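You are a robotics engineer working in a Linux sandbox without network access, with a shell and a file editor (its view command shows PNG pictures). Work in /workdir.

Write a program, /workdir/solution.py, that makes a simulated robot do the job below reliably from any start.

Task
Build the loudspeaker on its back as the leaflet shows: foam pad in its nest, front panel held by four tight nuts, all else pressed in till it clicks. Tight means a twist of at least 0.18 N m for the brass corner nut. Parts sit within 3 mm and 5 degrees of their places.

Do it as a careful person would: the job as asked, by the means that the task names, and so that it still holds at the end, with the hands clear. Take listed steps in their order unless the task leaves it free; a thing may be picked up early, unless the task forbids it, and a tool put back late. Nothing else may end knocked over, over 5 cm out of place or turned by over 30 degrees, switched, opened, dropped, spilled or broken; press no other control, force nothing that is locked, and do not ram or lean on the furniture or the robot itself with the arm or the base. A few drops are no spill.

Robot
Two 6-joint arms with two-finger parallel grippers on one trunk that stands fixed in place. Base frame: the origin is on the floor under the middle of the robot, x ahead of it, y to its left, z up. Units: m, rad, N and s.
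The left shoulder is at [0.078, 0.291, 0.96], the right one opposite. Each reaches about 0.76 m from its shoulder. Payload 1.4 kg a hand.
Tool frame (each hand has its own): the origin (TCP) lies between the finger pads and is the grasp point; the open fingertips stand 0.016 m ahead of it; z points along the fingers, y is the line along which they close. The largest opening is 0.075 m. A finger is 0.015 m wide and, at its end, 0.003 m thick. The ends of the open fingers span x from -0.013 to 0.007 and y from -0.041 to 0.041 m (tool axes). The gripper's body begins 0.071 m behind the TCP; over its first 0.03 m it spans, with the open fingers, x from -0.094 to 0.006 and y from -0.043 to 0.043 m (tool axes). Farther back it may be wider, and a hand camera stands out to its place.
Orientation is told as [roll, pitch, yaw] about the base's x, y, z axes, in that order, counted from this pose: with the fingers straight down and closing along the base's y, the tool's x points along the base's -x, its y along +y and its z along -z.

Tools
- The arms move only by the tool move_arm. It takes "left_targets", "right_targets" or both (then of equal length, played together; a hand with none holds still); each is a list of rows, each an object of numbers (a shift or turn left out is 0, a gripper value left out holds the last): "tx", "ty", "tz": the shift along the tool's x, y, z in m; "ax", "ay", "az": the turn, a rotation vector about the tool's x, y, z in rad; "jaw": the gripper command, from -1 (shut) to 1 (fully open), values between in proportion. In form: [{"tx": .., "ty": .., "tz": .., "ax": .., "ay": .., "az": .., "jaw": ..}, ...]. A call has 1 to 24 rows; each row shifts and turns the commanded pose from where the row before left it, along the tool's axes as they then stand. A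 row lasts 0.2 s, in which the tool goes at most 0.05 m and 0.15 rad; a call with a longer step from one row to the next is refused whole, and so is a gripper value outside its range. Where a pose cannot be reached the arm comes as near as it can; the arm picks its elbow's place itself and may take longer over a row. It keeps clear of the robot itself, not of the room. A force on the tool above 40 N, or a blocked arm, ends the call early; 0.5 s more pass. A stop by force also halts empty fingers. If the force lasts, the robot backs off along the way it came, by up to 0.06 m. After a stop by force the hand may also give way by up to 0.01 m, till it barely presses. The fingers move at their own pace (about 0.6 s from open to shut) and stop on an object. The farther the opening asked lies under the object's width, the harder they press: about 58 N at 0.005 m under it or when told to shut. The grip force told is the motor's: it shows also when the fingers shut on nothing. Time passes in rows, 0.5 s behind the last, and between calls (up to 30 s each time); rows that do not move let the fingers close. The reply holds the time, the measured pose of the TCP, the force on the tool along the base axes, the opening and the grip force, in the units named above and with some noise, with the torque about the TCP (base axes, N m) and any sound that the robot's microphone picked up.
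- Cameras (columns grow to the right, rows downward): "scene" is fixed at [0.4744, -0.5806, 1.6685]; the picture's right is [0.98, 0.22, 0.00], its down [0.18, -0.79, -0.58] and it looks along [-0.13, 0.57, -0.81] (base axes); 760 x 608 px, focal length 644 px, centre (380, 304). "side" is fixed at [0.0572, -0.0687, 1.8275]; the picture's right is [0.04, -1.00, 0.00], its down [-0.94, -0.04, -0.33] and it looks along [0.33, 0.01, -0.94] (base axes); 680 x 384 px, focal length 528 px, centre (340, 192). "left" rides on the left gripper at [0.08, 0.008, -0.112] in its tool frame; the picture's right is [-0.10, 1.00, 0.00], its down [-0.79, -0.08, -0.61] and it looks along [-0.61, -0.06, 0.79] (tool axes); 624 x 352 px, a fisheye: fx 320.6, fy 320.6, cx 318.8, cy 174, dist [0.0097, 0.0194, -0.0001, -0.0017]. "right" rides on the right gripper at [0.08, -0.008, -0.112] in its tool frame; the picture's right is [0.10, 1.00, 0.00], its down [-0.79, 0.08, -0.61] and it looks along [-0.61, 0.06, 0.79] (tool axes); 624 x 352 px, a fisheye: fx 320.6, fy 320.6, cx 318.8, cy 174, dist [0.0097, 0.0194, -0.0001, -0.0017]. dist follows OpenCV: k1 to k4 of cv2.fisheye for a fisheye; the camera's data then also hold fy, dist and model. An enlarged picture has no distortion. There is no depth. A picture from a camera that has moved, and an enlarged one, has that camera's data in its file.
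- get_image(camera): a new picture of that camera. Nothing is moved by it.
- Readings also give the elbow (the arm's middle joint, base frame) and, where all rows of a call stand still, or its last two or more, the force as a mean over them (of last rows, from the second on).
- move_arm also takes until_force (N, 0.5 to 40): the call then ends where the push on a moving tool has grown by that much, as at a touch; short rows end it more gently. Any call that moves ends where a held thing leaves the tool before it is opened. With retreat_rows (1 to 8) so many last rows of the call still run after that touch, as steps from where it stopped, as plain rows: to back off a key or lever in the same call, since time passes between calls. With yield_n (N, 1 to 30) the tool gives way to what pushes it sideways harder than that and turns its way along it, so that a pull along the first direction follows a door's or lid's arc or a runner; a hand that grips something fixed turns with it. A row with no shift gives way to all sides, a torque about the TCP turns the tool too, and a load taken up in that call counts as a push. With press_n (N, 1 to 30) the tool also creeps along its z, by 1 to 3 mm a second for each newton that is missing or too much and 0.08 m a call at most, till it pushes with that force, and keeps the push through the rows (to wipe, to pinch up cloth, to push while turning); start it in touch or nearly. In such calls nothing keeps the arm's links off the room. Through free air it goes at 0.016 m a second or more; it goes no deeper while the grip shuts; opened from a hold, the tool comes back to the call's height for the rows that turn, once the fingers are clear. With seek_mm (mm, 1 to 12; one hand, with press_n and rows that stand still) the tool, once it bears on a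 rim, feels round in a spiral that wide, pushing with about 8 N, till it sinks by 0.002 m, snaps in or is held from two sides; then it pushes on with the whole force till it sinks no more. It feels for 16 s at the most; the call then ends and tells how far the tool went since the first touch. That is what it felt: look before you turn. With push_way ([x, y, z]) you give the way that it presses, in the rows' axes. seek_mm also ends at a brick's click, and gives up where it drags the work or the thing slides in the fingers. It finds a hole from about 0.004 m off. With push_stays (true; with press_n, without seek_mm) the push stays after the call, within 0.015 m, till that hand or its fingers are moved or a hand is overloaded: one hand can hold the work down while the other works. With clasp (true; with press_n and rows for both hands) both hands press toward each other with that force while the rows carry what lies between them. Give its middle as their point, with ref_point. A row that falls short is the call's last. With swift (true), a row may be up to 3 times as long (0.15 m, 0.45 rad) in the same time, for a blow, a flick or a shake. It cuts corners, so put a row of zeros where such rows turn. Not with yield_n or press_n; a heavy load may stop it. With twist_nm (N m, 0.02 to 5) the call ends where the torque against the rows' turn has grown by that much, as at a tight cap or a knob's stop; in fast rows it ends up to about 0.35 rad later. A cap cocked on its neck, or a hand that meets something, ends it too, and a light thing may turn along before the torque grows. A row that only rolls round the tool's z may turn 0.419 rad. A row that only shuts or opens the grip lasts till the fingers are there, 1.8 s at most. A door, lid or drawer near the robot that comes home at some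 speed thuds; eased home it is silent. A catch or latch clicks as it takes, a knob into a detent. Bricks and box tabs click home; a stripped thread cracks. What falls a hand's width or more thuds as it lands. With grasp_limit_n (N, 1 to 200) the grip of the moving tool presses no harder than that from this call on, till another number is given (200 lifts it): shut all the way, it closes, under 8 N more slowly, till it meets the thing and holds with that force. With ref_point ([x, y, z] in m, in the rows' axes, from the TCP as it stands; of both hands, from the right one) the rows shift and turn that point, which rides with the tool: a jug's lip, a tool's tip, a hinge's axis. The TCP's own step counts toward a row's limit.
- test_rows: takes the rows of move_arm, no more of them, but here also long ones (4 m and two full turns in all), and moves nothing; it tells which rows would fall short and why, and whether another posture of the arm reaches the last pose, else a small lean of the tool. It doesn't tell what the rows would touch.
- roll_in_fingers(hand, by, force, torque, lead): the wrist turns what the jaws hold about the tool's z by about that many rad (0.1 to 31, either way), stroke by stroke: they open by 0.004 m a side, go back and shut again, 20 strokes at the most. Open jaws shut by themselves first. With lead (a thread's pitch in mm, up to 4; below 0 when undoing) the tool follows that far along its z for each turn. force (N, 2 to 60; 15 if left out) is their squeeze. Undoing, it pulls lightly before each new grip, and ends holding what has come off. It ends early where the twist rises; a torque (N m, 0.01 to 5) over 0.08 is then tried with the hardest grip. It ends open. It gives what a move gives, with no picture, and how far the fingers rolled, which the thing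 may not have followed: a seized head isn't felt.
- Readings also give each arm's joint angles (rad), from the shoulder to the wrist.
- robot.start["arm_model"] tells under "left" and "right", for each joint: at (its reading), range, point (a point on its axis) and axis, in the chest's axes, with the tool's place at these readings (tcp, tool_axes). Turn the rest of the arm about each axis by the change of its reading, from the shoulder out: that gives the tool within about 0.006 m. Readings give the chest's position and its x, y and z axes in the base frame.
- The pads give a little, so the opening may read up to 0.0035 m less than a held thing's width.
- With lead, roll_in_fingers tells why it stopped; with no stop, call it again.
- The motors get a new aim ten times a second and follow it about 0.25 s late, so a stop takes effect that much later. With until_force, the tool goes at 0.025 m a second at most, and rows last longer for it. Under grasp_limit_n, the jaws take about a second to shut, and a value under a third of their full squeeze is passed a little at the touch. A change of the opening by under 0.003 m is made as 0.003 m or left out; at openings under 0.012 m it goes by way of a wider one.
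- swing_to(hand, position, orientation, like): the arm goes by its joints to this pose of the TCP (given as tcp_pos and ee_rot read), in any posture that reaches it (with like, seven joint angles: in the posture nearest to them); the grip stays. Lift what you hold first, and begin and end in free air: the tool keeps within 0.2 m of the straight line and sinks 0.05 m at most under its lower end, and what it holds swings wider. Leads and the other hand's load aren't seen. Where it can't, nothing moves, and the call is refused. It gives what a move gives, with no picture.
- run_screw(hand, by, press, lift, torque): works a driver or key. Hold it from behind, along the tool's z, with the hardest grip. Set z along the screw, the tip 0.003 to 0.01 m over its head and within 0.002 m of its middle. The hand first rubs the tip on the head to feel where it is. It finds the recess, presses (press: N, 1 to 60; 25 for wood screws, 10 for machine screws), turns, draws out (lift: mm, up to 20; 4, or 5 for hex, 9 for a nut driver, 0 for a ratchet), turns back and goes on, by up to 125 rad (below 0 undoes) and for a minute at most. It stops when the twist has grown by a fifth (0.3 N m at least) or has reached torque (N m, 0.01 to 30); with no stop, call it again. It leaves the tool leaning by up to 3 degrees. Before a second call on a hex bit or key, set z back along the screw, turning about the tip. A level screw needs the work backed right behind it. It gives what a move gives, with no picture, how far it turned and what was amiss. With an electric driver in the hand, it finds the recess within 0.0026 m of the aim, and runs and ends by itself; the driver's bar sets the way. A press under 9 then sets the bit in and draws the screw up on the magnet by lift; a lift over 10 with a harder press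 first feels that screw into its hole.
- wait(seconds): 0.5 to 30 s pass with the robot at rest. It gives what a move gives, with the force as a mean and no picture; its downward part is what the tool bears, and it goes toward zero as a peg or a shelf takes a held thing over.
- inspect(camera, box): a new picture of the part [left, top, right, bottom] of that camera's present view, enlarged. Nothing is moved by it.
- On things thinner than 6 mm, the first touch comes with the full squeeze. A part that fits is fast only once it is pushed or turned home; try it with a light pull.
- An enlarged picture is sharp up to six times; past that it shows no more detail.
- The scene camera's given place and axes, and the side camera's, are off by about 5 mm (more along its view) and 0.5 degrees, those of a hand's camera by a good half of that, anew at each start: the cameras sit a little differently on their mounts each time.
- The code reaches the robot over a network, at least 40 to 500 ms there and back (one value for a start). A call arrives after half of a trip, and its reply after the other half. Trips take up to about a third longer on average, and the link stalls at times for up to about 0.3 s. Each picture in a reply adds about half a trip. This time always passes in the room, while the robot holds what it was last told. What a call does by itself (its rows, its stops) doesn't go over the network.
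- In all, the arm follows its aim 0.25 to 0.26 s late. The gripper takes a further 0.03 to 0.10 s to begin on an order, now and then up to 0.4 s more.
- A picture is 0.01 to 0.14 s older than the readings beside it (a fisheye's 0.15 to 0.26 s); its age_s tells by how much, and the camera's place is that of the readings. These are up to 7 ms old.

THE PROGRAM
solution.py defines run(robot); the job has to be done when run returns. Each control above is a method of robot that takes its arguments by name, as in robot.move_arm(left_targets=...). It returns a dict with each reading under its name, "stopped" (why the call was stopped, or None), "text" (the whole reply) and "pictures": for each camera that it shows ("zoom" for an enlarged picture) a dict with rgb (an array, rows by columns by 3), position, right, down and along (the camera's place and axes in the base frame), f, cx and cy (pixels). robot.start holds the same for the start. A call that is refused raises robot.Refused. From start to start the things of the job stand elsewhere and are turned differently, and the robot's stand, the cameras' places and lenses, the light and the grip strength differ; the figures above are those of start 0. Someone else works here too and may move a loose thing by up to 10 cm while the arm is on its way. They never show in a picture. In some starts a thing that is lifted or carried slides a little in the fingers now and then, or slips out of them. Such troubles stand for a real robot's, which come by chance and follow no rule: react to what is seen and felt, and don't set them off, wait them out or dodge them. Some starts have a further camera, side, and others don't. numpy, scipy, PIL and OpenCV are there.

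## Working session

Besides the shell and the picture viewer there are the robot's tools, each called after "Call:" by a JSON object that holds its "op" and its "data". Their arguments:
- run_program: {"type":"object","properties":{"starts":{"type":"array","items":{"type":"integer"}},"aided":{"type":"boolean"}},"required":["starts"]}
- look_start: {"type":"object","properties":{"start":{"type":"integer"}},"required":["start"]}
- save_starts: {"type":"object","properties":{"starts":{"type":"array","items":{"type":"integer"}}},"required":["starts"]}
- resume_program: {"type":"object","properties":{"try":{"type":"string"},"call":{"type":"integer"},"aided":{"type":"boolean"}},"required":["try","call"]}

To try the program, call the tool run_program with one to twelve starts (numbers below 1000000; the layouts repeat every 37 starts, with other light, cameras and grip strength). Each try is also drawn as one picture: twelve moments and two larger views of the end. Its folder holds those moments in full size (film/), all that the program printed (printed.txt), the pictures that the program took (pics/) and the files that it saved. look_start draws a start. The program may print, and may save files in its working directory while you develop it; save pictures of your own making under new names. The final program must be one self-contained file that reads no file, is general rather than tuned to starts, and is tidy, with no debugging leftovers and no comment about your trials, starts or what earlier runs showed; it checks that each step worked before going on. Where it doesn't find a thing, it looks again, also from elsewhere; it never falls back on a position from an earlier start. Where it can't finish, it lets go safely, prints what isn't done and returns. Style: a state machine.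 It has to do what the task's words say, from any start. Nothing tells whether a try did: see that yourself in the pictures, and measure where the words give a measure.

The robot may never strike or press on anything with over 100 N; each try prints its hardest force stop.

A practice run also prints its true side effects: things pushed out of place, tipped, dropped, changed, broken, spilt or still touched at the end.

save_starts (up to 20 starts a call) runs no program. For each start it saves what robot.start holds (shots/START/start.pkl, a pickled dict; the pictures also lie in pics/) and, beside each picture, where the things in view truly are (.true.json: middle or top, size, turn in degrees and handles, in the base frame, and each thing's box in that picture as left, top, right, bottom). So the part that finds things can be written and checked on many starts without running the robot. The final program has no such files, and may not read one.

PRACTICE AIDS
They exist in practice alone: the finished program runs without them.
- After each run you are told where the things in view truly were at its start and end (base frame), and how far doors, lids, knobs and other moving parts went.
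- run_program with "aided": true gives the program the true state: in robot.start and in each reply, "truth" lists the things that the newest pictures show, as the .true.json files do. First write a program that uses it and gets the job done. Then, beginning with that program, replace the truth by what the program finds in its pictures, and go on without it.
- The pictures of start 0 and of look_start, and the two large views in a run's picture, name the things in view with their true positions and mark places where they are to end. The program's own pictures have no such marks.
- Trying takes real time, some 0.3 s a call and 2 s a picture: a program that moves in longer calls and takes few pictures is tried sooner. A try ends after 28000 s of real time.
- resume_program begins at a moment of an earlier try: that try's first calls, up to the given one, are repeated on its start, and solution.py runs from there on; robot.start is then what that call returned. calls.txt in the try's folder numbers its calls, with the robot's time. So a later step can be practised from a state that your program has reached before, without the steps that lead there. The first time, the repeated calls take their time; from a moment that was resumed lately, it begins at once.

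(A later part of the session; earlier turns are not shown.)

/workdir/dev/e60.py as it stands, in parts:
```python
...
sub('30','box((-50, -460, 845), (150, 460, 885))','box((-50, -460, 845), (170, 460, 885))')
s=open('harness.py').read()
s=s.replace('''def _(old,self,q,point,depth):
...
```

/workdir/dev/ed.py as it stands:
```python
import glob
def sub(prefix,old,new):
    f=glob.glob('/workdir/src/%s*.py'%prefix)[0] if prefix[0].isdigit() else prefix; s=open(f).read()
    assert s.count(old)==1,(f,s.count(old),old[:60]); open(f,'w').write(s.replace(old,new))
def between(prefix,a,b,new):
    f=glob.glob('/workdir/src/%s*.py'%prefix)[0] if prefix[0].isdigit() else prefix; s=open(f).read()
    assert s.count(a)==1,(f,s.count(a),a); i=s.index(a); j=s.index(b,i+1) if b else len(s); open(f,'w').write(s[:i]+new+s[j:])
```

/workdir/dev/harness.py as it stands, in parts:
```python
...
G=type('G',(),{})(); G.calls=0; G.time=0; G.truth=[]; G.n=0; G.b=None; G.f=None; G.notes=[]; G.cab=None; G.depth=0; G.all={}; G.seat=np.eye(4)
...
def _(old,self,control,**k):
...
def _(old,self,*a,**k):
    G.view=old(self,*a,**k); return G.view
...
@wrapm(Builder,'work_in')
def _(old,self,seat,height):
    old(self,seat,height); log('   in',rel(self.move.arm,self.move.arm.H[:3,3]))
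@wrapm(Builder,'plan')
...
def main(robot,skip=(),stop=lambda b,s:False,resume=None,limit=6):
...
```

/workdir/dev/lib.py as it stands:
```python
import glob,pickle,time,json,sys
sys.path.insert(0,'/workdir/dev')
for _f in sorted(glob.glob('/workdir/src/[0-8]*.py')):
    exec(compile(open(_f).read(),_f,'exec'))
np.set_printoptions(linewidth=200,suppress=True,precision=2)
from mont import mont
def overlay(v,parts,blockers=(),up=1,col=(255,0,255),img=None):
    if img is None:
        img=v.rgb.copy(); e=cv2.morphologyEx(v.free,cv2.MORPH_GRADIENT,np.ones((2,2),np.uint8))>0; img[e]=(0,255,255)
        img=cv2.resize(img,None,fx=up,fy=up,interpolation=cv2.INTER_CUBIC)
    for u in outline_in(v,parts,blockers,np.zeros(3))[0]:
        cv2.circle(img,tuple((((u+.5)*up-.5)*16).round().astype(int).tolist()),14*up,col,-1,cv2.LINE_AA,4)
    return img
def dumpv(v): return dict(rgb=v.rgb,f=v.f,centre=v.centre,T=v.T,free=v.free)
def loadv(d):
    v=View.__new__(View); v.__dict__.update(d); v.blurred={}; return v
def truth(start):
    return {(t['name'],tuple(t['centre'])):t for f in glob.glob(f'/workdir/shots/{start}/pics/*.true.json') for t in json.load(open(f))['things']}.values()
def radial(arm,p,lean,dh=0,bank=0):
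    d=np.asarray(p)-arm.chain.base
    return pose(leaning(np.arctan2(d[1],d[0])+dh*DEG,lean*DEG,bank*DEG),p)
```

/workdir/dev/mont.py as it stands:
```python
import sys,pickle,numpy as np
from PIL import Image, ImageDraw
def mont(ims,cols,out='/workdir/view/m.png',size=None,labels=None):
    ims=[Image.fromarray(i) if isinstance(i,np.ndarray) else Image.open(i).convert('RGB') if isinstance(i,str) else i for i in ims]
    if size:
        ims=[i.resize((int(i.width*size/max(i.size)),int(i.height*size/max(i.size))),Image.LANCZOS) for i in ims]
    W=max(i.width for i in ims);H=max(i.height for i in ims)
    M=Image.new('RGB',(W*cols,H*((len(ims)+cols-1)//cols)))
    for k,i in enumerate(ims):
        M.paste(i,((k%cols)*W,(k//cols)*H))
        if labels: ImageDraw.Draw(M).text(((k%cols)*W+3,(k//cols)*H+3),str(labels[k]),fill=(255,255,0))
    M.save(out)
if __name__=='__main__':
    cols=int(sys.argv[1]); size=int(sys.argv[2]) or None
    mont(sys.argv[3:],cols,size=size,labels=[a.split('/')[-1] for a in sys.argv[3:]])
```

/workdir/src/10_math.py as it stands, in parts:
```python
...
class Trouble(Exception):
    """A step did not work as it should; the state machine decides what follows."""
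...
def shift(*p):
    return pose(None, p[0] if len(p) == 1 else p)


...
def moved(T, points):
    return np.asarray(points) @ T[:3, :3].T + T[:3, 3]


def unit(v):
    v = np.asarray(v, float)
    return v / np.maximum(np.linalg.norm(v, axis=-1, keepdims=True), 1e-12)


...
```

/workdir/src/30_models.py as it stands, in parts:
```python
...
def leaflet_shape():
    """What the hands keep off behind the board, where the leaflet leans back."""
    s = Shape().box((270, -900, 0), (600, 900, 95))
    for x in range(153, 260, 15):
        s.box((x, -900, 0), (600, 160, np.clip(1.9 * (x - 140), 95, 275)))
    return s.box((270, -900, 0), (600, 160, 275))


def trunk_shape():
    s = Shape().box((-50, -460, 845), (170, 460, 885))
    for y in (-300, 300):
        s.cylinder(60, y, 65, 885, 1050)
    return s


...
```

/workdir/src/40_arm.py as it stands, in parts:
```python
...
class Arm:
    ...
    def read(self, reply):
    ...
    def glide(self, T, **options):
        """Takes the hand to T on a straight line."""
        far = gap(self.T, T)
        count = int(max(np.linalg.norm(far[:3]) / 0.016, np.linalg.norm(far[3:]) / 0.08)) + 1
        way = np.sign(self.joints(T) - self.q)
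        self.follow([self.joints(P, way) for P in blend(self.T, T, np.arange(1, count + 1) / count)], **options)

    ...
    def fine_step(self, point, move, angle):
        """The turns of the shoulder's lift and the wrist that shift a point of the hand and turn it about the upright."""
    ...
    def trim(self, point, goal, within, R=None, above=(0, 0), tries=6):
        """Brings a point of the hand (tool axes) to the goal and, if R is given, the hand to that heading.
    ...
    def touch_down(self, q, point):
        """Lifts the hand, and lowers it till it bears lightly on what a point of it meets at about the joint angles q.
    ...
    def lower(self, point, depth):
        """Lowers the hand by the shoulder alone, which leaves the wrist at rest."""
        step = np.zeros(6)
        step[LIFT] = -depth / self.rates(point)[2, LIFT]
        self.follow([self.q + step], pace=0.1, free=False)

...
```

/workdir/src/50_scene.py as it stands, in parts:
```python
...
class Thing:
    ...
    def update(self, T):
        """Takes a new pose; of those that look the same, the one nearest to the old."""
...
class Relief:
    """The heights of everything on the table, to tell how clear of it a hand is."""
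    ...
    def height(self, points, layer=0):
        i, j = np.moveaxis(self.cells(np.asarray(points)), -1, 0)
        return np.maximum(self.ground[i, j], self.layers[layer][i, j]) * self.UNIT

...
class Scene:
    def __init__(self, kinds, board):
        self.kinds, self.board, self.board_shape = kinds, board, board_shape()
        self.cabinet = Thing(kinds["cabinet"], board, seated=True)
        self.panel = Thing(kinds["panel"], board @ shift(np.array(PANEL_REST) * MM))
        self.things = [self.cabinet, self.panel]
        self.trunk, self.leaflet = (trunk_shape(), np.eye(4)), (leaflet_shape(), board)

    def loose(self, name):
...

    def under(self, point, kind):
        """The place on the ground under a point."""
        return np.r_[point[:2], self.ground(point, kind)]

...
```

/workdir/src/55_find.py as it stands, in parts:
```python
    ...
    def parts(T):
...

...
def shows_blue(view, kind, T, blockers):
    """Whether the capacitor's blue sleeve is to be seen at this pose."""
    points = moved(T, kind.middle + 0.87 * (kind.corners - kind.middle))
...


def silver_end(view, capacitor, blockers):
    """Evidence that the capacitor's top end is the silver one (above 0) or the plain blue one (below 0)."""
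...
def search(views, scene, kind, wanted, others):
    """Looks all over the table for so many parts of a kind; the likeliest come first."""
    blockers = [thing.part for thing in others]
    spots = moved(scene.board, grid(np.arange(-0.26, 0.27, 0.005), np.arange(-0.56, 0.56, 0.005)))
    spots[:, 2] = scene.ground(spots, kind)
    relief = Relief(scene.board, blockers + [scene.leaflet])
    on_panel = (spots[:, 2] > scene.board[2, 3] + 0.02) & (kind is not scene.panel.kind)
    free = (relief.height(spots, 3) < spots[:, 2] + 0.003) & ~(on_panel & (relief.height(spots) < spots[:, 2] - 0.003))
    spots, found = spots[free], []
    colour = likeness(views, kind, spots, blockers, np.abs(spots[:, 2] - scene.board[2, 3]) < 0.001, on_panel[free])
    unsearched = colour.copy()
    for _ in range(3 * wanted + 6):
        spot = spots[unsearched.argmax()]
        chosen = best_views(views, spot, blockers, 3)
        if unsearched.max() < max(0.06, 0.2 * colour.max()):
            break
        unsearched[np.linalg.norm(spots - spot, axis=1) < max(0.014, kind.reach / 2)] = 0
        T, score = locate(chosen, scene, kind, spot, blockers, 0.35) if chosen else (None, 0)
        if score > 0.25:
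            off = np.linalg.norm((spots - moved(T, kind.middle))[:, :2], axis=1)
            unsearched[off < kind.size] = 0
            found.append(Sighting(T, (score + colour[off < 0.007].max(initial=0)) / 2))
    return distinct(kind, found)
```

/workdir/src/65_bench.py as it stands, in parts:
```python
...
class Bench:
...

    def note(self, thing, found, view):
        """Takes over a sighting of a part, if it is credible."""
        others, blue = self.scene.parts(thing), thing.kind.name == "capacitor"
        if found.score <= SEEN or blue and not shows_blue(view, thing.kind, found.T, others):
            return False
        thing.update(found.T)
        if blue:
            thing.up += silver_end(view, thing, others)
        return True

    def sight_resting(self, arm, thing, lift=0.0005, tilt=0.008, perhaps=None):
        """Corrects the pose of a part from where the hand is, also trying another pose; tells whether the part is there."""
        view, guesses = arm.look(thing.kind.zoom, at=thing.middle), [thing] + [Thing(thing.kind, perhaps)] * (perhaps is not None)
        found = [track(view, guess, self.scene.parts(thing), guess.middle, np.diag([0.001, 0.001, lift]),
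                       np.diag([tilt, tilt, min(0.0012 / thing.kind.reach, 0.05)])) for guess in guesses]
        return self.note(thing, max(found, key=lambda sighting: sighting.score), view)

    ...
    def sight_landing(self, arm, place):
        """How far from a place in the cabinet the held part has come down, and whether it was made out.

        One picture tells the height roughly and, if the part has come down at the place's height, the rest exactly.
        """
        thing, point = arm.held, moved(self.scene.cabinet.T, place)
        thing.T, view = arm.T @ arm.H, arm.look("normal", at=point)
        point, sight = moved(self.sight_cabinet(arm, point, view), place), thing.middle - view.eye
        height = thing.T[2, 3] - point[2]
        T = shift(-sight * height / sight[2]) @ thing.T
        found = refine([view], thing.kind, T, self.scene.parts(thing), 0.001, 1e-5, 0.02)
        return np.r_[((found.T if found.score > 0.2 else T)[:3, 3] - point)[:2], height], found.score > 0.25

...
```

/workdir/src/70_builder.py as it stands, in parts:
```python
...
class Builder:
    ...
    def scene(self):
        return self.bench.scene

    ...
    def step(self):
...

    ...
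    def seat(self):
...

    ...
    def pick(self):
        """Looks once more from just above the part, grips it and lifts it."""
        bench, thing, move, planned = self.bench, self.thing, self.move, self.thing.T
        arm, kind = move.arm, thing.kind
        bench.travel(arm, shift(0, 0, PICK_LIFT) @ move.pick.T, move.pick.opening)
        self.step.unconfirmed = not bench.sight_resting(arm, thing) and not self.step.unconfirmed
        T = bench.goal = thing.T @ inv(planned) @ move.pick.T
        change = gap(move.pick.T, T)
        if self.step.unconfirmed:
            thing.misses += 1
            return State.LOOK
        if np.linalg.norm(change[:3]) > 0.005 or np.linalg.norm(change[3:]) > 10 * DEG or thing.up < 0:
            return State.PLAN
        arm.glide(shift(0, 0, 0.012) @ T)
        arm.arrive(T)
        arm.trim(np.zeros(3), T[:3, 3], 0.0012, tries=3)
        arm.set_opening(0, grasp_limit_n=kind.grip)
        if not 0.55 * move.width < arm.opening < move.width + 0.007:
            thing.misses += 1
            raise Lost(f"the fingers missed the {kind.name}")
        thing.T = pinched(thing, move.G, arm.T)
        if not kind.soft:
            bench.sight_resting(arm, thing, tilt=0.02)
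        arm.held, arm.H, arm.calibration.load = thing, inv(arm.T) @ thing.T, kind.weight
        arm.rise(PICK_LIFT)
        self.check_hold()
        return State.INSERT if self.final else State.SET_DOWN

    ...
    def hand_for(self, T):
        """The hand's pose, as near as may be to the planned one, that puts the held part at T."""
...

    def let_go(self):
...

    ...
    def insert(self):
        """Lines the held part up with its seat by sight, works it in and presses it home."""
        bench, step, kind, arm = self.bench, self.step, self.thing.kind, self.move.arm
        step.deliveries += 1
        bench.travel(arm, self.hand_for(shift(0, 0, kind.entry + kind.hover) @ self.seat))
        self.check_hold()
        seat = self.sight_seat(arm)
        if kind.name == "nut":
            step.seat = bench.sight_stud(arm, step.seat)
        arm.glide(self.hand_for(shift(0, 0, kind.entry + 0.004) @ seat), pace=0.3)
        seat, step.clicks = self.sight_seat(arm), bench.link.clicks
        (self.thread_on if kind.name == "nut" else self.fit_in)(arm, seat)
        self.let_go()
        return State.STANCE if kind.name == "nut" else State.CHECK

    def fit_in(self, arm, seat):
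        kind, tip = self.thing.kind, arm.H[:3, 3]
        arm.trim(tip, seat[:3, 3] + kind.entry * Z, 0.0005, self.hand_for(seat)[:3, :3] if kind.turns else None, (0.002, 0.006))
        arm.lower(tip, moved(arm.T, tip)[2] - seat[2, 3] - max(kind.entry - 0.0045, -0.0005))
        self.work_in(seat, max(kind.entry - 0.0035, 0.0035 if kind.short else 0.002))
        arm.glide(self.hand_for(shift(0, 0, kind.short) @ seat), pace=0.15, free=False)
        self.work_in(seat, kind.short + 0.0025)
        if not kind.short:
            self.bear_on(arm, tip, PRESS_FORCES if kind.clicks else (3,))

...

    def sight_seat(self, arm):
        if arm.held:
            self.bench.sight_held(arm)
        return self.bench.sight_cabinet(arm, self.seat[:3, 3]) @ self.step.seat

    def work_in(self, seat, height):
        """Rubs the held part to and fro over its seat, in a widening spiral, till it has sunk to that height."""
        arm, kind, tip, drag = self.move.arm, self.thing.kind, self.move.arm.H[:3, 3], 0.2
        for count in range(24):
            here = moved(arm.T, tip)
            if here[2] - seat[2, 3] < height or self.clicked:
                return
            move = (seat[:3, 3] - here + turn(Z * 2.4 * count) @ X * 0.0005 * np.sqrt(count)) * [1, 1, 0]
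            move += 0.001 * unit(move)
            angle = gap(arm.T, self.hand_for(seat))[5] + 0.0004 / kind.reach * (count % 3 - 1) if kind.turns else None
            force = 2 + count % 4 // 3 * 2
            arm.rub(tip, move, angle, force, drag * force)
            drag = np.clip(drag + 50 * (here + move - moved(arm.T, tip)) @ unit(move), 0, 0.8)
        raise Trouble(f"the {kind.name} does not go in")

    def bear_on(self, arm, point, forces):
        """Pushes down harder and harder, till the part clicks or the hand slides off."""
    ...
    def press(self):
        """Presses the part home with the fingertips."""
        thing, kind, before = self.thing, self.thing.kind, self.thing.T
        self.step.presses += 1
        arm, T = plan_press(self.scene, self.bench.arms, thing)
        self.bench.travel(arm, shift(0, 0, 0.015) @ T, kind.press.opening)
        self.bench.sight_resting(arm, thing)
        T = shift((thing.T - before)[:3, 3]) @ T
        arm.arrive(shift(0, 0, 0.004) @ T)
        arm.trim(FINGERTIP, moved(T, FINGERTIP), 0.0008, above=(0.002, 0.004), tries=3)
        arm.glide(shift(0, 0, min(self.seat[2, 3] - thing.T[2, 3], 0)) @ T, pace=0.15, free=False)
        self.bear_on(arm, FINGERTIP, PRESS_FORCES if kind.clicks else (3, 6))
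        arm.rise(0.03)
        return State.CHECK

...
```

```bash
cd /workdir/dev; sed -n '305,309p;318,320p' ../runs/041_start3/log.txt | cut -c1-250; ./sl 041_start3 445 458 | cut -c1-220; ./sl 041_start3 560 585 | cut -c1-220;  ./sl 041_start3 822 850 | cut -c1-250; ./sl 041_start0 766 790 | cut -c1-250; sed -n 297,346p ../runs/041_start5/log.txt | grep -v "cabinet\|peck" | cut -c1-100
```

```text
   see nut l -60/16/0 0.23 moved [0.0 0.0 0.0] 0.0deg tilt 2 err [-32.6 -59.4 0.7] y139 t0 #71
SEARCH nut c431 t786 u78 r1616
   search tube 8 0.65[-80.2 -228.8 13.9] 0.15[126.6 -193.4 18.2] 0.13[-197.5 -438.7 2.6]
   search nut 8 0.41[-30.6 -281.2 8.7] 0.39[-30.7 -216.5 8.7] 0.36[86.4 184.8 11.2] 0.34[8.6 129.1 11.2] 0.29[86.4 162.5 11.2] 0.23[4.5 162.6 11.0]
   stock cpu 3
   jaw 0 -> 15.3
   see nut r -17/17/-1 0.26 moved [0.0 0.0 0.0] 0.0deg tilt 14 err [-76.2 -23.2 1.5] y-90 t0 #75
      ! 457 stopped in row 7 (right hand): the held thing left the tool; the commanded pose is now the measured one
tighten -17/11/0 [4.4 -1.1 9.0] w 20.2 F [ 3.8 -1.6  1.4] Mz +0.430 lag [9.0 -29.0 17.9 -6.8 -13.8 -62.8] jaw 50 -> 50.2 
LOOK c668 see r-60/-10/-0 .74 t7 e(1.3 -1.1 0.9) t0#107 
PLAN c674 plan failed no way to take the nut to its place 
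LOOK c674 see r-90/-10/-0 .17 t2 e(-20.5 7.8 3.8) t0#108 see r-16/8/-0 .09 t2 e(-20.5 7.8 3.8) t0#109 
SEARCH c680 search nut 8 0.66[-128.9 -296.8 3.3] 0.39[-53.7 -275.4 8.6] 0.39[-51.1 -211.2 8.7] 0.36[81.3 184.3 11.2] 0.30[-4.6 187.5 11.1] 0.2 
LOOK c694 see r60/-10/0 .62 t0 e(1.7 -0.4 0.1) t0#110 
jaw 50 -> 50.2 
LOOK c810 see r-60/-10/-0 .79 t7 e(1.3 -1.0 0.9) t0#139 
PLAN c816 plan failed no way to take the nut to its place 
LOOK c816 see r-90/-10/-0 .69 t88 e(2.5 -1.3 1.3) t86#140 
PLAN c819 plan tube right 5.1 relay to [11.2 -442.4 27.6] -20/-28/0 15/60/0 G [-9.2 0.0 38.1] open [52.0 52.0] 
PICK c819 see r-20/-28/-0 .80 t86 e(2.4 -1.0 0.1) t86#141 trim -20/-26/1 [-0.9 -1.7 -1.1] -> [-0.1 0.3 -0.2] 2 calls jaw 0 -> 27.2 see r-20/-26/1 .82 t86 e(2.2 -0.3 0.1) t86#142 
SET_DOWN c830 held.73 e(5.2 -0.6 0.9) t0#143 jaw 52 -> 52.3 
LOOK c839 see r-60/-10/0 .76 t7 e(0.8 -1.3 1.0) t0#144 
PLAN c843 plan nut right 2.1 final -60/-3/-1 149/-10/0 G [4.1 0.0 20.5] open [44.5 44.5] 
PICK c843 see r-60/-3/-0 .44 t7 e(2.0 -0.4 1.0) t0#145 trim -60/-3/-1 [-0.7 0.3 -0.5] -> [-0.7 0.3 -0.5] 0 calls jaw 0 -> 21.5 see r-60/-3/-1 .37 t2 e(3.9 -0.0 1.4) t1#146 

CHECK c1188 
LOOK c1188 see r105/-10/0 .74 t0 e(1.8 1.8 -0.4) t0#218 
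PLAN c1192 plan ring right 1.7 final 90/-0/-0 147/0/0 G [-1.0 46.5 18.0] open [31.0 31.0] 
PICK c1192 see r90/-0/-0 .81 t0 e(3.1 2.0 0.0) t0#219 trim 90/-1/0 [-1.2 0.6 0.2] -> [-0.2 -0.8 1.1] 2 calls jaw 0 -> 8.1 see r90/-1/0 .87 t0 e(2.9 0.8 0.8) t0#220 
INSERT c1201 TROUBLE Stopped('stopped in row 5 (right hand): the held thing left the tool; the commanded pose is now the measured one') 
FINISH c1202 Not done: ring (stopped in row 5 (right hand): the held thing left the tool; the commanded pose is now the measured one) 
jaw 46 -> 45.4 
LOOK c981 see r-90/-10/0 .57 t86 e(1.5 -1.4 0.7) t86#186 
PLAN c985 plan tube right 5.0 final 89/-36/-1 46/50/0 G [-7.9 0.0 43.2] open [52.0 52.0] 
PICK c985 see r89/-36/-1 .64 t87 e(-0.0 0.1 0.7) t86#187 TROUBLE OutOfReach("something is in the hand's way") 
RECOVER c991 jaw 64 -> 63.7 
SEARCH c995 
LOOK c1009 see r-90/-10/-0 .65 t87 e(1.6 0.1 1.0) t86#188 
PLAN c1012 plan tube left 5.4 final -91/52/1 -134/-35/0 G [3.6 0.0 46.1] open [52.0 52.0] 
PICK c1012 see l-91/52/1 .72 t86 e(2.9 -0.3 2.4) t86#189 trim -91/51/1 [2.4 -1.6 4.5] -> [-0.5 -0.1 1.1] 2 calls 
   held 0.55 [-0.0 0.2 -0.1 0.1 -2.7 0.0] w 20.7 err [-0.0 0.3 0.3] y-68 t2 #74
   stud 0.00/0 [0.0 0.0 0.0]
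   held 0.58 [-0.0 -0.1 0.1 -0.2 -3.6 -0.1] w 20.7 err [0.5 0.8 0.4] y-68 t1 #77
   landed 0.69 off [1.14 0.14 -2.3] tilt 0.8 Fz 0.5 #80
   landed 0.71 off [0.38 -0.27 -1.8] tilt 1.0 Fz 0.6 #82
   landed 0.75 off [-2.14 -0.27 -0.5] tilt 1.2 Fz 1.2 #84
   landed 0.74 off [0.64 -0.87 -0.6] tilt 0.9 Fz 0.9 #86
   landed 0.76 off [0.92 -0.12 -1.1] tilt 0.8 Fz 0.3 #88
   landed 0.74 off [-0.44 -0.21 -0.7] tilt 0.9 Fz -0.3 #90
   landed 0.76 off [-1.46 0.82 -0.1] tilt 0.9 Fz -0.1 #92
   landed 0.72 off [0.51 0.11 -1.4] tilt 0.8 Fz 0.2 #94
   landed 0.75 off [-1.45 0.04 -0.2] tilt 0.9 Fz 1.0 #96
   landed 0.75 off [0.12 0.03 -1.2] tilt 0.7 Fz 0.6 #98
   landed 0.72 off [0.48 0.63 -2.1] tilt 0.6 Fz -0.4 #100
   landed 0.73 off [0.30 -0.53 -1.3] tilt 0.9 Fz 0.9 #102
   landed 0.75 off [-0.13 -0.14 -0.9] tilt 0.8 Fz -0.3 #104
   landed 0.74 off [-1.84 2.04 -0.8] tilt 0.6 Fz 0.9 #106
   TROUBLE Trouble('the nut does not go on its stud')
RECOVER nut c452 t777 u77 r1599
```

```bash
cd /workdir/dev; cat > e62.py <<'E'
from ed import *
sub('50','''        self.trunk, self.leaflet = (trunk_shape(), np.eye(4)), (leaflet_shape(), board)
''','''        self.trunk, self.leaflet = (trunk_shape(), np.eye(4)), (leaflet_shape(), board)
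''')
sub('50','''    def under(self, point, kind):''','''    def in_wood(self, points, kind):
        """Whether a nut seen at these points would be a peg or a rail of the board, which look much like it."""
        inside = Relief(self.board, [(self.board_shape, self.board)]).height(points, 1) > np.asarray(points)[..., 2] + 0.002
        return inside & (kind.name == "nut")

    def under(self, point, kind):''')
sub('55','''    spots, found = spots[free], []
''','''    free &= ~scene.in_wood(spots, kind)
    spots, found = spots[free], []
''')
sub('55','''        if score > 0.25:
            off''','''        if score > 0.25 and not scene.in_wood(moved(T, kind.middle), kind):
            off''')
between('65','    def note(','    def sight_resting(','''    def note(self, thing, found, view):
        """Takes over a sighting of a part, if it is credible."""
        kind, others, blue = thing.kind, self.scene.parts(thing), thing.kind.name == "capacitor"
        if (found.score <= SEEN or self.scene.in_wood(moved(found.T, kind.middle), kind)
                or blue and not shows_blue(view, kind, found.T, others)):
            return False
        thing.update(found.T)
        if blue:
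            thing.up += silver_end(view, thing, others)
        return True

''')
sub('70','''        if not 0.55 * move.width < arm.opening < move.width + 0.007:''','''        if not move.width - (0.022 if kind.soft else 0.005) < arm.opening < move.width + 0.007:''')
sub('70','''        (self.thread_on if kind.name == "nut" else self.fit_in)(arm, seat)
        self.let_go()
''','''        (self.peck_in if kind.reach < 0.02 else self.rub_in)(arm, seat)
        if kind.name != "nut":
            self.send_home(arm, seat)
        self.let_go()
''')
between('70','    def fit_in(','    def sight_seat(','''    def rub_in(self, arm, seat):
        """Sets a large part down on the rim of its seat, and rubs it in."""
        kind, tip = self.thing.kind, arm.H[:3, 3]
        arm.trim(tip, seat[:3, 3] + kind.entry * Z, 0.0005, self.hand_for(seat)[:3, :3] if kind.turns else None, (0.002, 0.006))
        arm.lower(tip, moved(arm.T, tip)[2] - seat[2, 3] - max(kind.entry - 0.0045, -0.0005))
        self.work_in(seat, max(kind.entry - 0.0035, 0.0035 if kind.short else 0.002), 24)

    def peck_in(self, arm, seat):
        """Sets a small part down on its seat, sees how far off it is, and sets it down anew till it drops in."""
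        kind, tip, entry = self.thing.kind, arm.H[:3, 3], self.thing.kind.entry
        q, move, sight = arm.q, seat[:3, 3] + entry * Z - moved(arm.T, tip), unit(seat[:3, 3] - moved(arm.T, arm.eye))
        doubts = 0.0003 * np.array([unit(np.cross(Z, sight)), unit(sight * [1, 1, 0]) / max(-sight[2], 0.4)])
        unseen = 0
        for count in range(14):
            q = q + arm.fine_step(tip, move, None)[0]
            arm.touch_down(q, tip)
            off, seen = self.bench.sight_landing(arm, self.step.seat[:3, 3] + entry * Z)
            if np.linalg.norm((moved(arm.T, tip) - seat[:3, 3])[:2]) > 0.007:
                break
            if off[2] < -0.0027:
                return
            unseen = 0 if seen else unseen + 1
            if unseen > (1 if kind.name == "nut" else 5):
                self.step.deliveries += 2
                raise Trouble(f"the {kind.name} has turned in the fingers")
            wish = np.sqrt(max(count - 2, 0) / 2) * np.array([np.cos(2.4 * count), np.sin(2.4 * count)]) @ doubts
            move = (wish - off) * [1, 1, 0]
            move = unit(move) * (min(0.7 * np.linalg.norm(move), 0.002) if count else min(np.linalg.norm(move), 0.004))
        raise Trouble(f"the {kind.name} does not go in")

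    def send_home(self, arm, seat):
        kind = self.thing.kind
        arm.glide(self.hand_for(shift(0, 0, kind.short) @ seat), pace=0.15, free=False)
        self.work_in(seat, kind.short + 0.0025, 12)
        if not kind.short:
            self.bear_on(arm, arm.H[:3, 3], PRESS_FORCES if kind.clicks else (3,))

''')
sub('70','    def work_in(self, seat, height):','    def work_in(self, seat, height, rubs):')
sub('70','        for count in range(24):','        for count in range(rubs):')
sub('65','''        T = shift(-sight * height / sight[2]) @ thing.T
''','''        T = shift(-sight * height * sight[2] / (sight[2] ** 2 + (2 * thing.kind.size) ** 2)) @ thing.T
''')
sub('70','''        self.bench.sight_resting(arm, thing)
        T = shift((thing.T - before)''','''        if not self.bench.sight_resting(arm, thing) and self.step.presses > 2:
            return State.LOOK
        T = shift((thing.T - before)''')
sub('harness.py','''def _(old,self,seat,height):
    old(self,seat,height)''','''def _(old,self,seat,*a):
    old(self,seat,*a)''')
E
python3 e62.py; export OMP_NUM_THREADS=1 OPENBLAS_NUM_THREADS=1; (python3 t4.py 0 1 2 3 5 6 7 8 9 > /tmp/a.txt 2>&1 &  python3 t4.py 10 11 12 13 14 15 16 17 18 19 > /tmp/b.txt 2>&1; wait); cat /tmp/a.txt /tmp/b.txt | sed -E 's/ [-0-9]+\/[-0-9]+\/[-0-9]+\[[^]]*\]//g; s/SLIDE [-0-9]+ . [-0-9\/]+ [0-9]+/S/g'
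```

```text
0 [0.48 0.04] S cr l3 ca l10l3 fo l4 pa l3 nu r2 nu l3 nu r2 nu r3 tu r5 tu r4r6 tw r7 S wo r4 ri r2 7s
1 [ 0.48 -0.01] B:cap cr l1l6 B:cap ca r2r6l5 S fo l4 pa l3 nu r3 nu l4 nu r2 nu r3 tu r5 tu r6 tw r6 S wo r3 ri r2 10s
2 [0.48 0.04] S cr l3 ca l2l5l3 fo l4 pa l3 nu r2 nu l4 nu r2 nu r3 tu r1r5 tu r5 tw l6 S wo r4 ri r2 11s
3 [ 0.38 -0.01] cr l4 ca r6r2 fo l3 pa l3 nu r2 nu l4 nu r2 nu r2 tu r5 tu r1r5 tw r4 wo r2 ri r2 8s
5 [0.43 0.04] cr l4 ca l1l5l3 fo l3 pa l3 nu r2 nu l3 nu r2 nu r4 tu r2r5 tu r5 tw r9 wo r3 ri r2 12s
6 [ 0.48 -0.01] B:tub cr l6 B:tub ca l5l5l5 B:tub fo l5 B:tub pa l3 B:tub nu r2 B:tub nu l5 B:tub nu r2 B:tub nu r4 B:tub tu l5 S tu r6 tw r6 S wo r3 ri r2 10s
7 [ 0.43 -0.11] cr l1r5 ca l7r2 fo l10 pa l4 nu r2 nu r3 nu r2 nu r2 tu r3r5 tu r9 tw r3 wo r2 ri r2 10s
8 [0.43 0.09] cr l3 ca l5l3 fo l4 pa l3 nu r2 nu l3 nu l3 nu l4 tu r5 tu r2l5 tw r11 wo r3 ri r2 9s
9 [0.48 0.04] S cr l3 ca l1l5l3 fo l4 pa l3 nu r2 nu l4 nu r2 nu r3 tu r5 tu r4r5 tw r7 S wo r4 ri r2 11s
10 [ 0.48 -0.06] B:twe cr l1l8 B:twe ca l1l7r5 B:twe fo l6 B:twe pa l4 B:twe nu r2 B:twe nu r5 B:twe nu r2 B:twe nu r4 B:twe tu r2 B:twe tu r2r5 B:twe tw r7 wo r3 ri r2 11s
11 [0.53 0.04] S cr l3 ca l3l5l3 fo l8l3 pa l3 nu r2 nu l4 nu r3 nu r4 tu r5 tu r6 tw r10 S wo r5 ri r3 8s
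12 [0.53 0.04] S cr l3 ca l2l5l3 fo l8l3 pa l3 nu r2 nu l4 nu r3 nu r4 tu r2r5 tu r6 tw r10 S wo r5 ri r3 10s
13 [ 0.43 -0.01] cr l3 ca l6l3 fo l4 pa l3 nu r2 nu l4 nu r2 nu r3 tu r2r5 tu r5 tw r6 wo r2 ri r2 7s
14 [0.38 0.04] cr l5 ca l2l5l2 fo l3 pa l3 nu r2 nu l2 nu r2 nu r3 tu r5 tu r5 tw r5 wo r2 ri r2 11s
15 [ 0.38 -0.01] cr l3l3 ca l1l5l3 fo l3 pa l3 nu r2 nu r4 nu r2 nu r2 tu r10 tu r2r5 tw r4 wo r2 ri r2 13s
16 [0.43 0.04] cr l3 ca l3l5l3 fo l4 pa l3 nu r2 nu l4 nu r2 nu r4 tu r5 tu r7 tw r9 wo r3 ri r2 9s
17 [ 0.48 -0.01] S cr l3 ca l1l5l3 fo l4 pa l3 nu r2 nu r4 nu r2 nu r3 tu r5 tu r7l2 tw r6 S wo r3 ri r2 9s
18 [ 0.43 -0.01] cr l3 ca l1l5l3 fo l4 pa l3 nu r2 nu l4 nu r2 nu r3 tu r6 tu r5 tw r6 wo r2 ri r2 9s
19 [ 0.38 -0.11] cr l6 ca l1l5l4 fo l4 pa l3 nu r1 nu r2 nu r2 nu r2 tu r2r5 tu r13 tw r3 wo r2 ri r2 14s
```

```bash
cd /workdir; cat > solution.py <<'E'
import sys; sys.path.insert(0,'/workdir/dev')
import harness
def run(robot): harness.main(robot,skip=('foam','nut','tweeter','woofer','ring'),limit=10,stop=lambda b,s:harness.G.time>1300)
E
```

```text
(no output)
```

Call:
{"op": "run_program", "data": {"starts": [7,14,16,2], "aided": true}}

```text
start 7: the program ran to its end; ended at 1334 s after 638 calls; force stops 1, the hardest at 40 N; side effects: none; picture: runs/042_start7/film.png
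truly, at the start (base frame, m): yellow foam pad middle [0.495, 0.252, 0.784], turned 155.0 degrees; cream front panel middle [0.426, 0.072, 0.789], turned -90.0 degrees; green crossover board middle [0.308, 0.266, 0.785], turned 139.0 degrees; blue capacitor middle [0.397, 0.221, 0.779], turned 168.0 degrees; brass corner nut middle [0.321, -0.236, 0.776], turned -90.0 degrees; brass corner nut middle [0.321, -0.294, 0.776], turned -90.0 degrees; brass corner nut middle [0.321, -0.352, 0.776], turned -90.0 degrees; brass corner nut middle [0.321, -0.41, 0.776], turned -90.0 degrees; woofer middle [0.506, -0.266, 0.803], turned -90.0 degrees; silver trim ring middle [0.506, -0.406, 0.775], turned -90.0 degrees; tweeter middle [0.398, -0.246, 0.786], turned -90.0 degrees; grey port tube middle [0.514, -0.48, 0.785], turned -19.0 degrees; grey port tube middle [0.395, -0.461, 0.785], turned 3.0 degrees; speaker cabinet middle [0.426, -0.106, 0.823], turned -90.0 degrees; speaker work board middle [0.426, -0.106, 0.773], turned -90.0 degrees; loudspeaker leaflet middle [0.688, -0.185, 0.893], turned -89.0 degrees
truly, at the end (base frame, m): yellow foam pad middle [0.495, 0.252, 0.784], turned 156.0 degrees; cream front panel middle [0.425, -0.108, 0.86], turned -89.0 degrees; green crossover board middle [0.477, -0.107, 0.795], turned -89.0 degrees; blue capacitor middle [0.478, -0.126, 0.801], turned 5.0 degrees; brass corner nut middle [0.321, -0.236, 0.776], turned -90.0 degrees; brass corner nut middle [0.321, -0.294, 0.776], turned -90.0 degrees; brass corner nut middle [0.321, -0.352, 0.776], turned -90.0 degrees; brass corner nut middle [0.321, -0.41, 0.776], turned -90.0 degrees; woofer middle [0.506, -0.266, 0.803], turned -90.0 degrees; silver trim ring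 middle [0.506, -0.406, 0.775], turned -90.0 degrees; tweeter middle [0.398, -0.246, 0.786], turned -90.0 degrees; grey port tube middle [0.515, -0.511, 0.773], turned -88.0 degrees; grey port tube middle [0.462, -0.151, 0.855], turned -113.0 degrees; lighter trigger middle [0.566, 0.555, 0.788], slid to -0.0 (shut 0.0, open 0.003); candle lighter middle [0.563, 0.541, 0.772], turned -100.0 degrees
truly, parts that move: lighter trigger slides from 0 (shut) to 3 (open) mm: -0 at the start, -0 to -0 on the way, -0 at the end; brown carton front bottom flap turns from 90 (shut) to 0 (open) degrees: 0 at the start, 0 to 0 on the way, 0 at the end; brown carton right bottom flap turns from 90 (shut) to 0 (open) degrees: -0 at the start, -0 to -0 on the way, -0 at the end; coffee mill crank turns from 0 (shut) to 360 (open) degrees: 0 at the start, 0 to 0 on the way, 0 at the end; music box lid turns from 0 (shut) to 100 (open) degrees: -0 at the start, -0 to -0 on the way, -0 at the end
left: ['tube', 'tweeter', 'woofer', 'ring'] t 1334 cpu 85 mem 220 crossover:INSERT:Trouble crossover:INSERT:Trouble crossover:INSERT:Stopped capacitor:PICK:Lost capacitor:search capacitor:INSERT:Trouble

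start 14: the program ran to its end; ended at 848 s after 451 calls; force stops 0; side effects: none; picture: runs/042_start14/film.png
truly, at the start (base frame, m): yellow foam pad middle [0.427, 0.399, 0.784], turned 29.0 degrees; cream front panel middle [0.376, 0.222, 0.789], turned -90.0 degrees; green crossover board middle [0.233, 0.423, 0.787], turned -98.0 degrees; blue capacitor middle [0.232, 0.245, 0.779], turned -52.0 degrees; brass corner nut middle [0.271, -0.086, 0.776], turned -90.0 degrees; brass corner nut middle [0.238, -0.132, 0.776], turned -42.0 degrees; brass corner nut middle [0.238, -0.183, 0.776], turned -104.0 degrees; brass corner nut middle [0.271, -0.26, 0.776], turned -90.0 degrees; woofer middle [0.456, -0.116, 0.803], turned -90.0 degrees; silver trim ring middle [0.456, -0.256, 0.775], turned -90.0 degrees; tweeter middle [0.276, -0.357, 0.775], turned 105.0 degrees; grey port tube middle [0.368, -0.396, 0.773], turned 92.0 degrees; grey port tube middle [0.337, -0.145, 0.784], turned -90.0 degrees; speaker cabinet middle [0.376, 0.044, 0.823], turned -90.0 degrees; speaker work board middle [0.376, 0.044, 0.773], turned -90.0 degrees; loudspeaker leaflet middle [0.628, -0.05, 0.893], turned -90.0 degrees
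truly, at the end (base frame, m): yellow foam pad middle [0.427, 0.399, 0.784], turned 29.0 degrees; cream front panel middle [0.375, 0.045, 0.86], turned -90.0 degrees; green crossover board middle [0.428, 0.044, 0.795], turned -90.0 degrees; blue capacitor middle [0.428, 0.025, 0.801], turned 30.0 degrees; brass corner nut middle [0.271, -0.086, 0.776], turned -90.0 degrees; brass corner nut middle [0.238, -0.132, 0.776], turned -42.0 degrees; brass corner nut middle [0.238, -0.183, 0.776], turned -104.0 degrees; brass corner nut middle [0.271, -0.26, 0.776], turned -90.0 degrees; woofer middle [0.456, -0.116, 0.803], turned -90.0 degrees; silver trim ring middle [0.456, -0.256, 0.775], turned -90.0 degrees; tweeter middle [0.276, -0.357, 0.775], turned 105.0 degrees; grey port tube middle [0.412, 0.089, 0.855], turned 143.0 degrees; grey port tube middle [0.412, 0.001, 0.855], turned 158.0 degrees; lighter trigger middle [0.515, 0.706, 0.788], slid to -0.0 (shut 0.0, open 0.003); coffee pot middle [0.57, -0.363, 0.805], turned 90.0 degrees; candle lighter middle [0.513, 0.691, 0.772], turned -100.0 degrees
truly, parts that move: lighter trigger slides from 0 (shut) to 3 (open) mm: -0 at the start, -0 to -0 on the way, -0 at the end; music box lid turns from 0 (shut) to 100 (open) degrees: -0 at the start, -0 to -0 on the way, -0 at the end; coffee mill crank turns from 0 (shut) to 360 (open) degrees: 0 at the start, 0 to 0 on the way, 0 at the end
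left: [] t 848 cpu 80 mem 196 crossover:INSERT:Stopped capacitor:INSERT:Trouble

start 16: the program ran to its end; ended at 595 s after 353 calls; force stops 0; side effects: none; picture: runs/042_start16/film.png
truly, at the start (base frame, m): yellow foam pad middle [0.501, 0.369, 0.784], turned -90.0 degrees; cream front panel middle [0.426, 0.222, 0.789], turned -90.0 degrees; green crossover board middle [0.392, 0.412, 0.785], turned -6.0 degrees; blue capacitor middle [0.502, 0.419, 0.779], turned 36.0 degrees; brass corner nut middle [0.321, -0.086, 0.776], turned -90.0 degrees; brass corner nut middle [0.321, -0.144, 0.776], turned -90.0 degrees; brass corner nut middle [0.321, -0.202, 0.776], turned -90.0 degrees; brass corner nut middle [0.291, -0.26, 0.776], turned 56.0 degrees; woofer middle [0.506, -0.116, 0.803], turned -90.0 degrees; silver trim ring middle [0.506, -0.256, 0.775], turned -90.0 degrees; tweeter middle [0.361, -0.262, 0.786], turned -141.0 degrees; grey port tube middle [0.356, -0.124, 0.784], turned -71.0 degrees; grey port tube middle [0.295, -0.315, 0.784], turned 125.0 degrees; speaker cabinet middle [0.426, 0.044, 0.823], turned -90.0 degrees; speaker work board middle [0.426, 0.044, 0.773], turned -90.0 degrees; lighter trigger middle [0.566, 0.705, 0.788], slid to -0.0 (shut 0.0, open 0.003)
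truly, at the end (base frame, m): yellow foam pad middle [0.501, 0.369, 0.784], turned -90.0 degrees; cream front panel middle [0.393, 0.044, 0.86], turned -89.0 degrees; green crossover board middle [0.446, 0.045, 0.795], turned -89.0 degrees; blue capacitor middle [0.446, 0.026, 0.801], turned 44.0 degrees; brass corner nut middle [0.321, -0.086, 0.776], turned -90.0 degrees; brass corner nut middle [0.321, -0.144, 0.776], turned -90.0 degrees; brass corner nut middle [0.321, -0.202, 0.776], turned -90.0 degrees; brass corner nut middle [0.291, -0.26, 0.776], turned 56.0 degrees; woofer middle [0.506, -0.116, 0.803], turned -90.0 degrees; silver trim ring middle [0.506, -0.256, 0.775], turned -90.0 degrees; tweeter middle [0.361, -0.262, 0.786], turned -141.0 degrees; grey port tube middle [0.431, 0.001, 0.855], turned 83.0 degrees; grey port tube middle [0.429, 0.089, 0.855], turned -112.0 degrees
truly, parts that move: lighter trigger slides from 0 (shut) to 3 (open) mm: -0 at the start, -0 to -0 on the way, -0 at the end; music box lid turns from 0 (shut) to 100 (open) degrees: -0 at the start, -0 to -0 on the way, -0 at the end
left: [] t 595 cpu 72 mem 220 crossover:search

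start 2: the program ran to its end; ended at 656 s after 362 calls; force stops 0; side effects: none; picture: runs/042_start2/film.png
truly, at the start (base frame, m): yellow foam pad middle [0.533, 0.358, 0.784], turned 113.0 degrees; cream front panel middle [0.476, 0.222, 0.789], turned -90.0 degrees; green crossover board middle [0.328, 0.375, 0.785], turned 123.0 degrees; blue capacitor middle [0.45, 0.416, 0.779], turned -21.0 degrees; brass corner nut middle [0.371, -0.086, 0.776], turned -90.0 degrees; brass corner nut middle [0.371, -0.144, 0.776], turned -90.0 degrees; brass corner nut middle [0.371, -0.202, 0.776], turned -90.0 degrees; brass corner nut middle [0.371, -0.26, 0.776], turned -90.0 degrees; woofer middle [0.556, -0.116, 0.803], turned -90.0 degrees; silver trim ring middle [0.556, -0.256, 0.775], turned -90.0 degrees; tweeter middle [0.411, -0.111, 0.786], turned -163.0 degrees; grey port tube middle [0.398, -0.329, 0.783], turned -10.0 degrees; grey port tube middle [0.452, -0.324, 0.785], turned -117.0 degrees; speaker cabinet middle [0.476, 0.044, 0.823], turned -90.0 degrees; speaker work board middle [0.476, 0.044, 0.773], turned -90.0 degrees
truly, at the end (base frame, m): yellow foam pad middle [0.532, 0.358, 0.784], turned 113.0 degrees; cream front panel middle [0.406, 0.044, 0.86], turned -89.0 degrees; green crossover board middle [0.459, 0.044, 0.795], turned -89.0 degrees; blue capacitor middle [0.459, 0.025, 0.801], turned 84.0 degrees; brass corner nut middle [0.371, -0.086, 0.776], turned -90.0 degrees; brass corner nut middle [0.371, -0.144, 0.776], turned -90.0 degrees; brass corner nut middle [0.371, -0.202, 0.776], turned -90.0 degrees; brass corner nut middle [0.371, -0.26, 0.776], turned -90.0 degrees; woofer middle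 [0.556, -0.116, 0.803], turned -90.0 degrees; silver trim ring middle [0.556, -0.256, 0.775], turned -90.0 degrees; tweeter middle [0.411, -0.111, 0.786], turned -163.0 degrees; grey port tube middle [0.443, 0.088, 0.855], turned -178.0 degrees; grey port tube middle [0.444, 0.0, 0.855], turned -173.0 degrees
truly, parts that move: lighter trigger slides from 0 (shut) to 3 (open) mm: -0 at the start, -0 to -0 on the way, -0 at the end
left: [] t 656 cpu 58 mem 197 panel:INSERT:Trouble
```

```bash
cd /workdir/dev; cat > pk <<'E'
#!/usr/bin/env python3
"""pecks: pk RUN [kind]"""
import sys,re,glob
for d in sorted(glob.glob('/workdir/runs/%s_start*'%sys.argv[1])):
    for m in re.finditer(r'^INSERT (\w+) c(\d+) t(\d+).*\n((?: .*\n)*)',open(d+'/log.txt').read(),re.M):
        if 'peck' in m[4] and (len(sys.argv)<3 or m[1] in sys.argv[2:]):
            print(d.split('start')[1],m[1][:3],'c'+m[2],re.search(r'peck (\S+)',m[4])[1],' '.join('%s(%.1f %.1f %s)'%(a[1:],float(b),float(c),e) for a,b,c,e in re.findall(r'landed (\S+) off \[(\S+) (\S+) (\S+)\]',m[4])),'rubs',m[4].count('rub'),'click'*('snap' in m[4]),*re.findall(r'TROUBLE (.*)',m[4]))
E
chmod +x pk; ./pk 042; grep -n TROUBLE ../runs/042_start*/log.txt | cut -c1-180
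```

```text
14 cap c202 -90/18/-3 .00(0.6 2.1 -2.2) .64(-1.2 -0.6 -1.8) .68(1.0 -0.8 -1.6) .00(-1.1 2.4 -2.5) .00(0.4 -1.5 -2.0) .00(-0.1 0.1 -1.8) .00(-0.4 0.3 -1.9) .69(1.8 -2.1 -2.1) .00(-1.1 2.2 -2.7) .00(-0.6 0.3 -2.2) .00(1.3 -1.1 -2.0) .00(-0.5 0.3 -2.3) .00(-0.2 0.4 -2.3) .00(0.0 -0.3 -2.3) rubs 0  Trouble('the capacitor has turned in the fingers')
14 cap c264 -75/21/0 .00(0.1 2.9 -1.6) .00(0.2 0.1 -2.3) .00(1.5 -2.5 -1.0) .00(-0.6 2.2 -2.6) .00(-1.0 3.2 -3.9) rubs 0 click
14 tub c377 -45/49/-0 .43(-7.8 7.0 -6.6) rubs 1 
14 tub c422 76/59/1 .49(-1.4 -1.0 -8.2) rubs 0 
16 cap c190 -75/22/-1 .00(-1.9 8.1 -5.8) rubs 0 click
16 tub c267 -75/63/-3 .49(-0.8 -0.4 -10.1) rubs 0 
16 tub c316 45/50/1 .51(1.3 3.3 0.3) .36(-5.3 -6.4 -4.8) rubs 0 
2 cap c153 -75/20/0 .00(-1.1 3.1 -2.4) .00(-1.9 5.1 -5.6) rubs 0 click
2 tub c277 30/59/0 .07(-5.8 -3.7 -7.9) rubs 0 
2 tub c328 45/49/-3 .04(-8.9 -10.8 -9.3) rubs 0 
7 cap c443 105/-6/1 .00(-1.8 1.2 3.8) .00(0.8 0.1 3.7) .00(0.2 0.6 3.7) .00(0.8 1.7 3.6) .00(-1.6 1.3 3.6) .00(1.7 1.0 3.7) rubs 0  Trouble('the capacitor has turned in the fingers')
7 cap c508 106/9/1 .00(1.3 -3.7 -6.0) rubs 0 click
7 tub c583 -90/-47/-4 .45(-1.2 -1.1 -10.0) rubs 0 
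../runs/042_start14/log.txt:56:   TROUBLE Stopped('stopped in row 5 (left hand): the held thing left the tool; the commanded pose is now the measured one')
../runs/042_start14/log.txt:182:   TROUBLE Trouble('the capacitor has turned in the fingers')
../runs/042_start2/log.txt:161:   TROUBLE Trouble('the panel does not go in')
../runs/042_start7/log.txt:84:   TROUBLE Trouble('the crossover does not go in')
../runs/042_start7/log.txt:118:   TROUBLE Trouble('the crossover does not go in')
../runs/042_start7/log.txt:127:   TROUBLE Stopped('stopped in row 5 (left hand): the force on the tool passed its limit at 40 N (the readings are from after the stop); the commande
../runs/042_start7/log.txt:213:   TROUBLE Lost('the fingers missed the capacitor')
../runs/042_start7/log.txt:300:   TROUBLE Trouble('the capacitor has turned in the fingers')
```

```bash
cd /workdir/runs/042_start14; sed -n '132,146p;180,186p' log.txt | cut -c1-150; grep -n "landed" log.txt | head -8 | awk '{print $NF}' | tr '\n' ' '; cd /workdir; n=$(grep "landed" runs/042_start14/log.txt | sed -n '1p;2p;6p;14p' | awk '{print substr($NF,2)}'); f=""; for i in $n; do f="$f runs/042_start14/my$(printf %03d $i)_landed.jpg"; done; n=$(grep "landed" runs/042_start7/log.txt | sed -n '1p;3p' | awk '{print substr($NF,2)}'); for i in $n; do f="$f runs/042_start7/my$(printf %03d $i)_landed.jpg"; done; python3 dev/mont.py 3 480 $f
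```

```text
   jaw 0 -> 14.3
   silver 0.00
   see capacitor l 30/15/0 0.55 moved [0.0 -0.1 -0.3] 5.3deg tilt 5 err [3.5 0.5 -0.2] y165 t0 #29
INSERT capacitor c202 t396 u61 r456
   held 0.54 [0.3 -0.2 0.5 4.0 1.7 -1.5] w 14.3 err [0.4 0.2 2.1] y44 t5 #30
   cabinet 0.55/391 [-0.6 0.2 0.1] [1.0 1.0 4.2] total [-0.5 -0.4 0.3] true [0.0 0.0 -1570.8] #31
   held 0.56 [0.7 -0.4 0.3 3.7 20.8 -2.6] w 14.3 err [-0.0 0.0 2.6] y44 t5 #32
   cabinet 0.56/371 [0.2 0.2 -0.1] [1.3 -0.1 -0.9] total [-0.3 -0.2 -0.6] true [0.0 0.0 -1570.8] #33
   peck -90/18/-3 [-1.0 -1.8 4.0] lag [-4.1 37.4 -10.8 18.5 10.4 1.3]
   cabinet 0.53/324 [-1.3 -1.7 -0.2] [-0.3 1.5 -3.1] total [-1.6 -1.8 -3.7] true [0.0 0.0 -1570.8] #34
   landed 0.00 off [0.64 2.08 -2.2] tilt 2.0 Fz 1.4 #35
   peck -90/19/-3 [-2.3 -3.3 4.2] lag [-2.5 35.8 -7.4 11.5 13.6 1.9]
   cabinet 0.51/333 [0.5 0.5 -0.4] [-0.9 3.2 0.4] total [-1.2 -1.3 -3.3] true [0.0 0.0 -1570.8] #36
   landed 0.64 off [-1.19 -0.61 -1.8] tilt 1.5 Fz 2.2 #37
   peck -90/19/-3 [-0.9 -3.6 4.3] lag [-4.2 40.2 -14.8 21.9 11.3 0.7]
   cabinet 0.52/325 [-0.1 -0.2 -0.1] [0.4 3.4 0.2] total [-1.4 -1.5 -3.8] true [0.0 0.0 -1570.8] #60
   landed 0.00 off [0.03 -0.33 -2.3] tilt 1.5 Fz 2.9 #61
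   TROUBLE Trouble('the capacitor has turned in the fingers')
RECOVER capacitor c238 t464 u68 r593
capacitor: the capacitor has turned in the fingers
SET_DOWN capacitor c241 t470 u68 r604
   held 0.64 [-2.4 0.1 -0.9 13.4 -69.1 -0.9] w 14.3 err [2.0 0.9 -0.2] y165 t6 #62
#35 #37 #39 #41 #43 #45 #47 #49 
```

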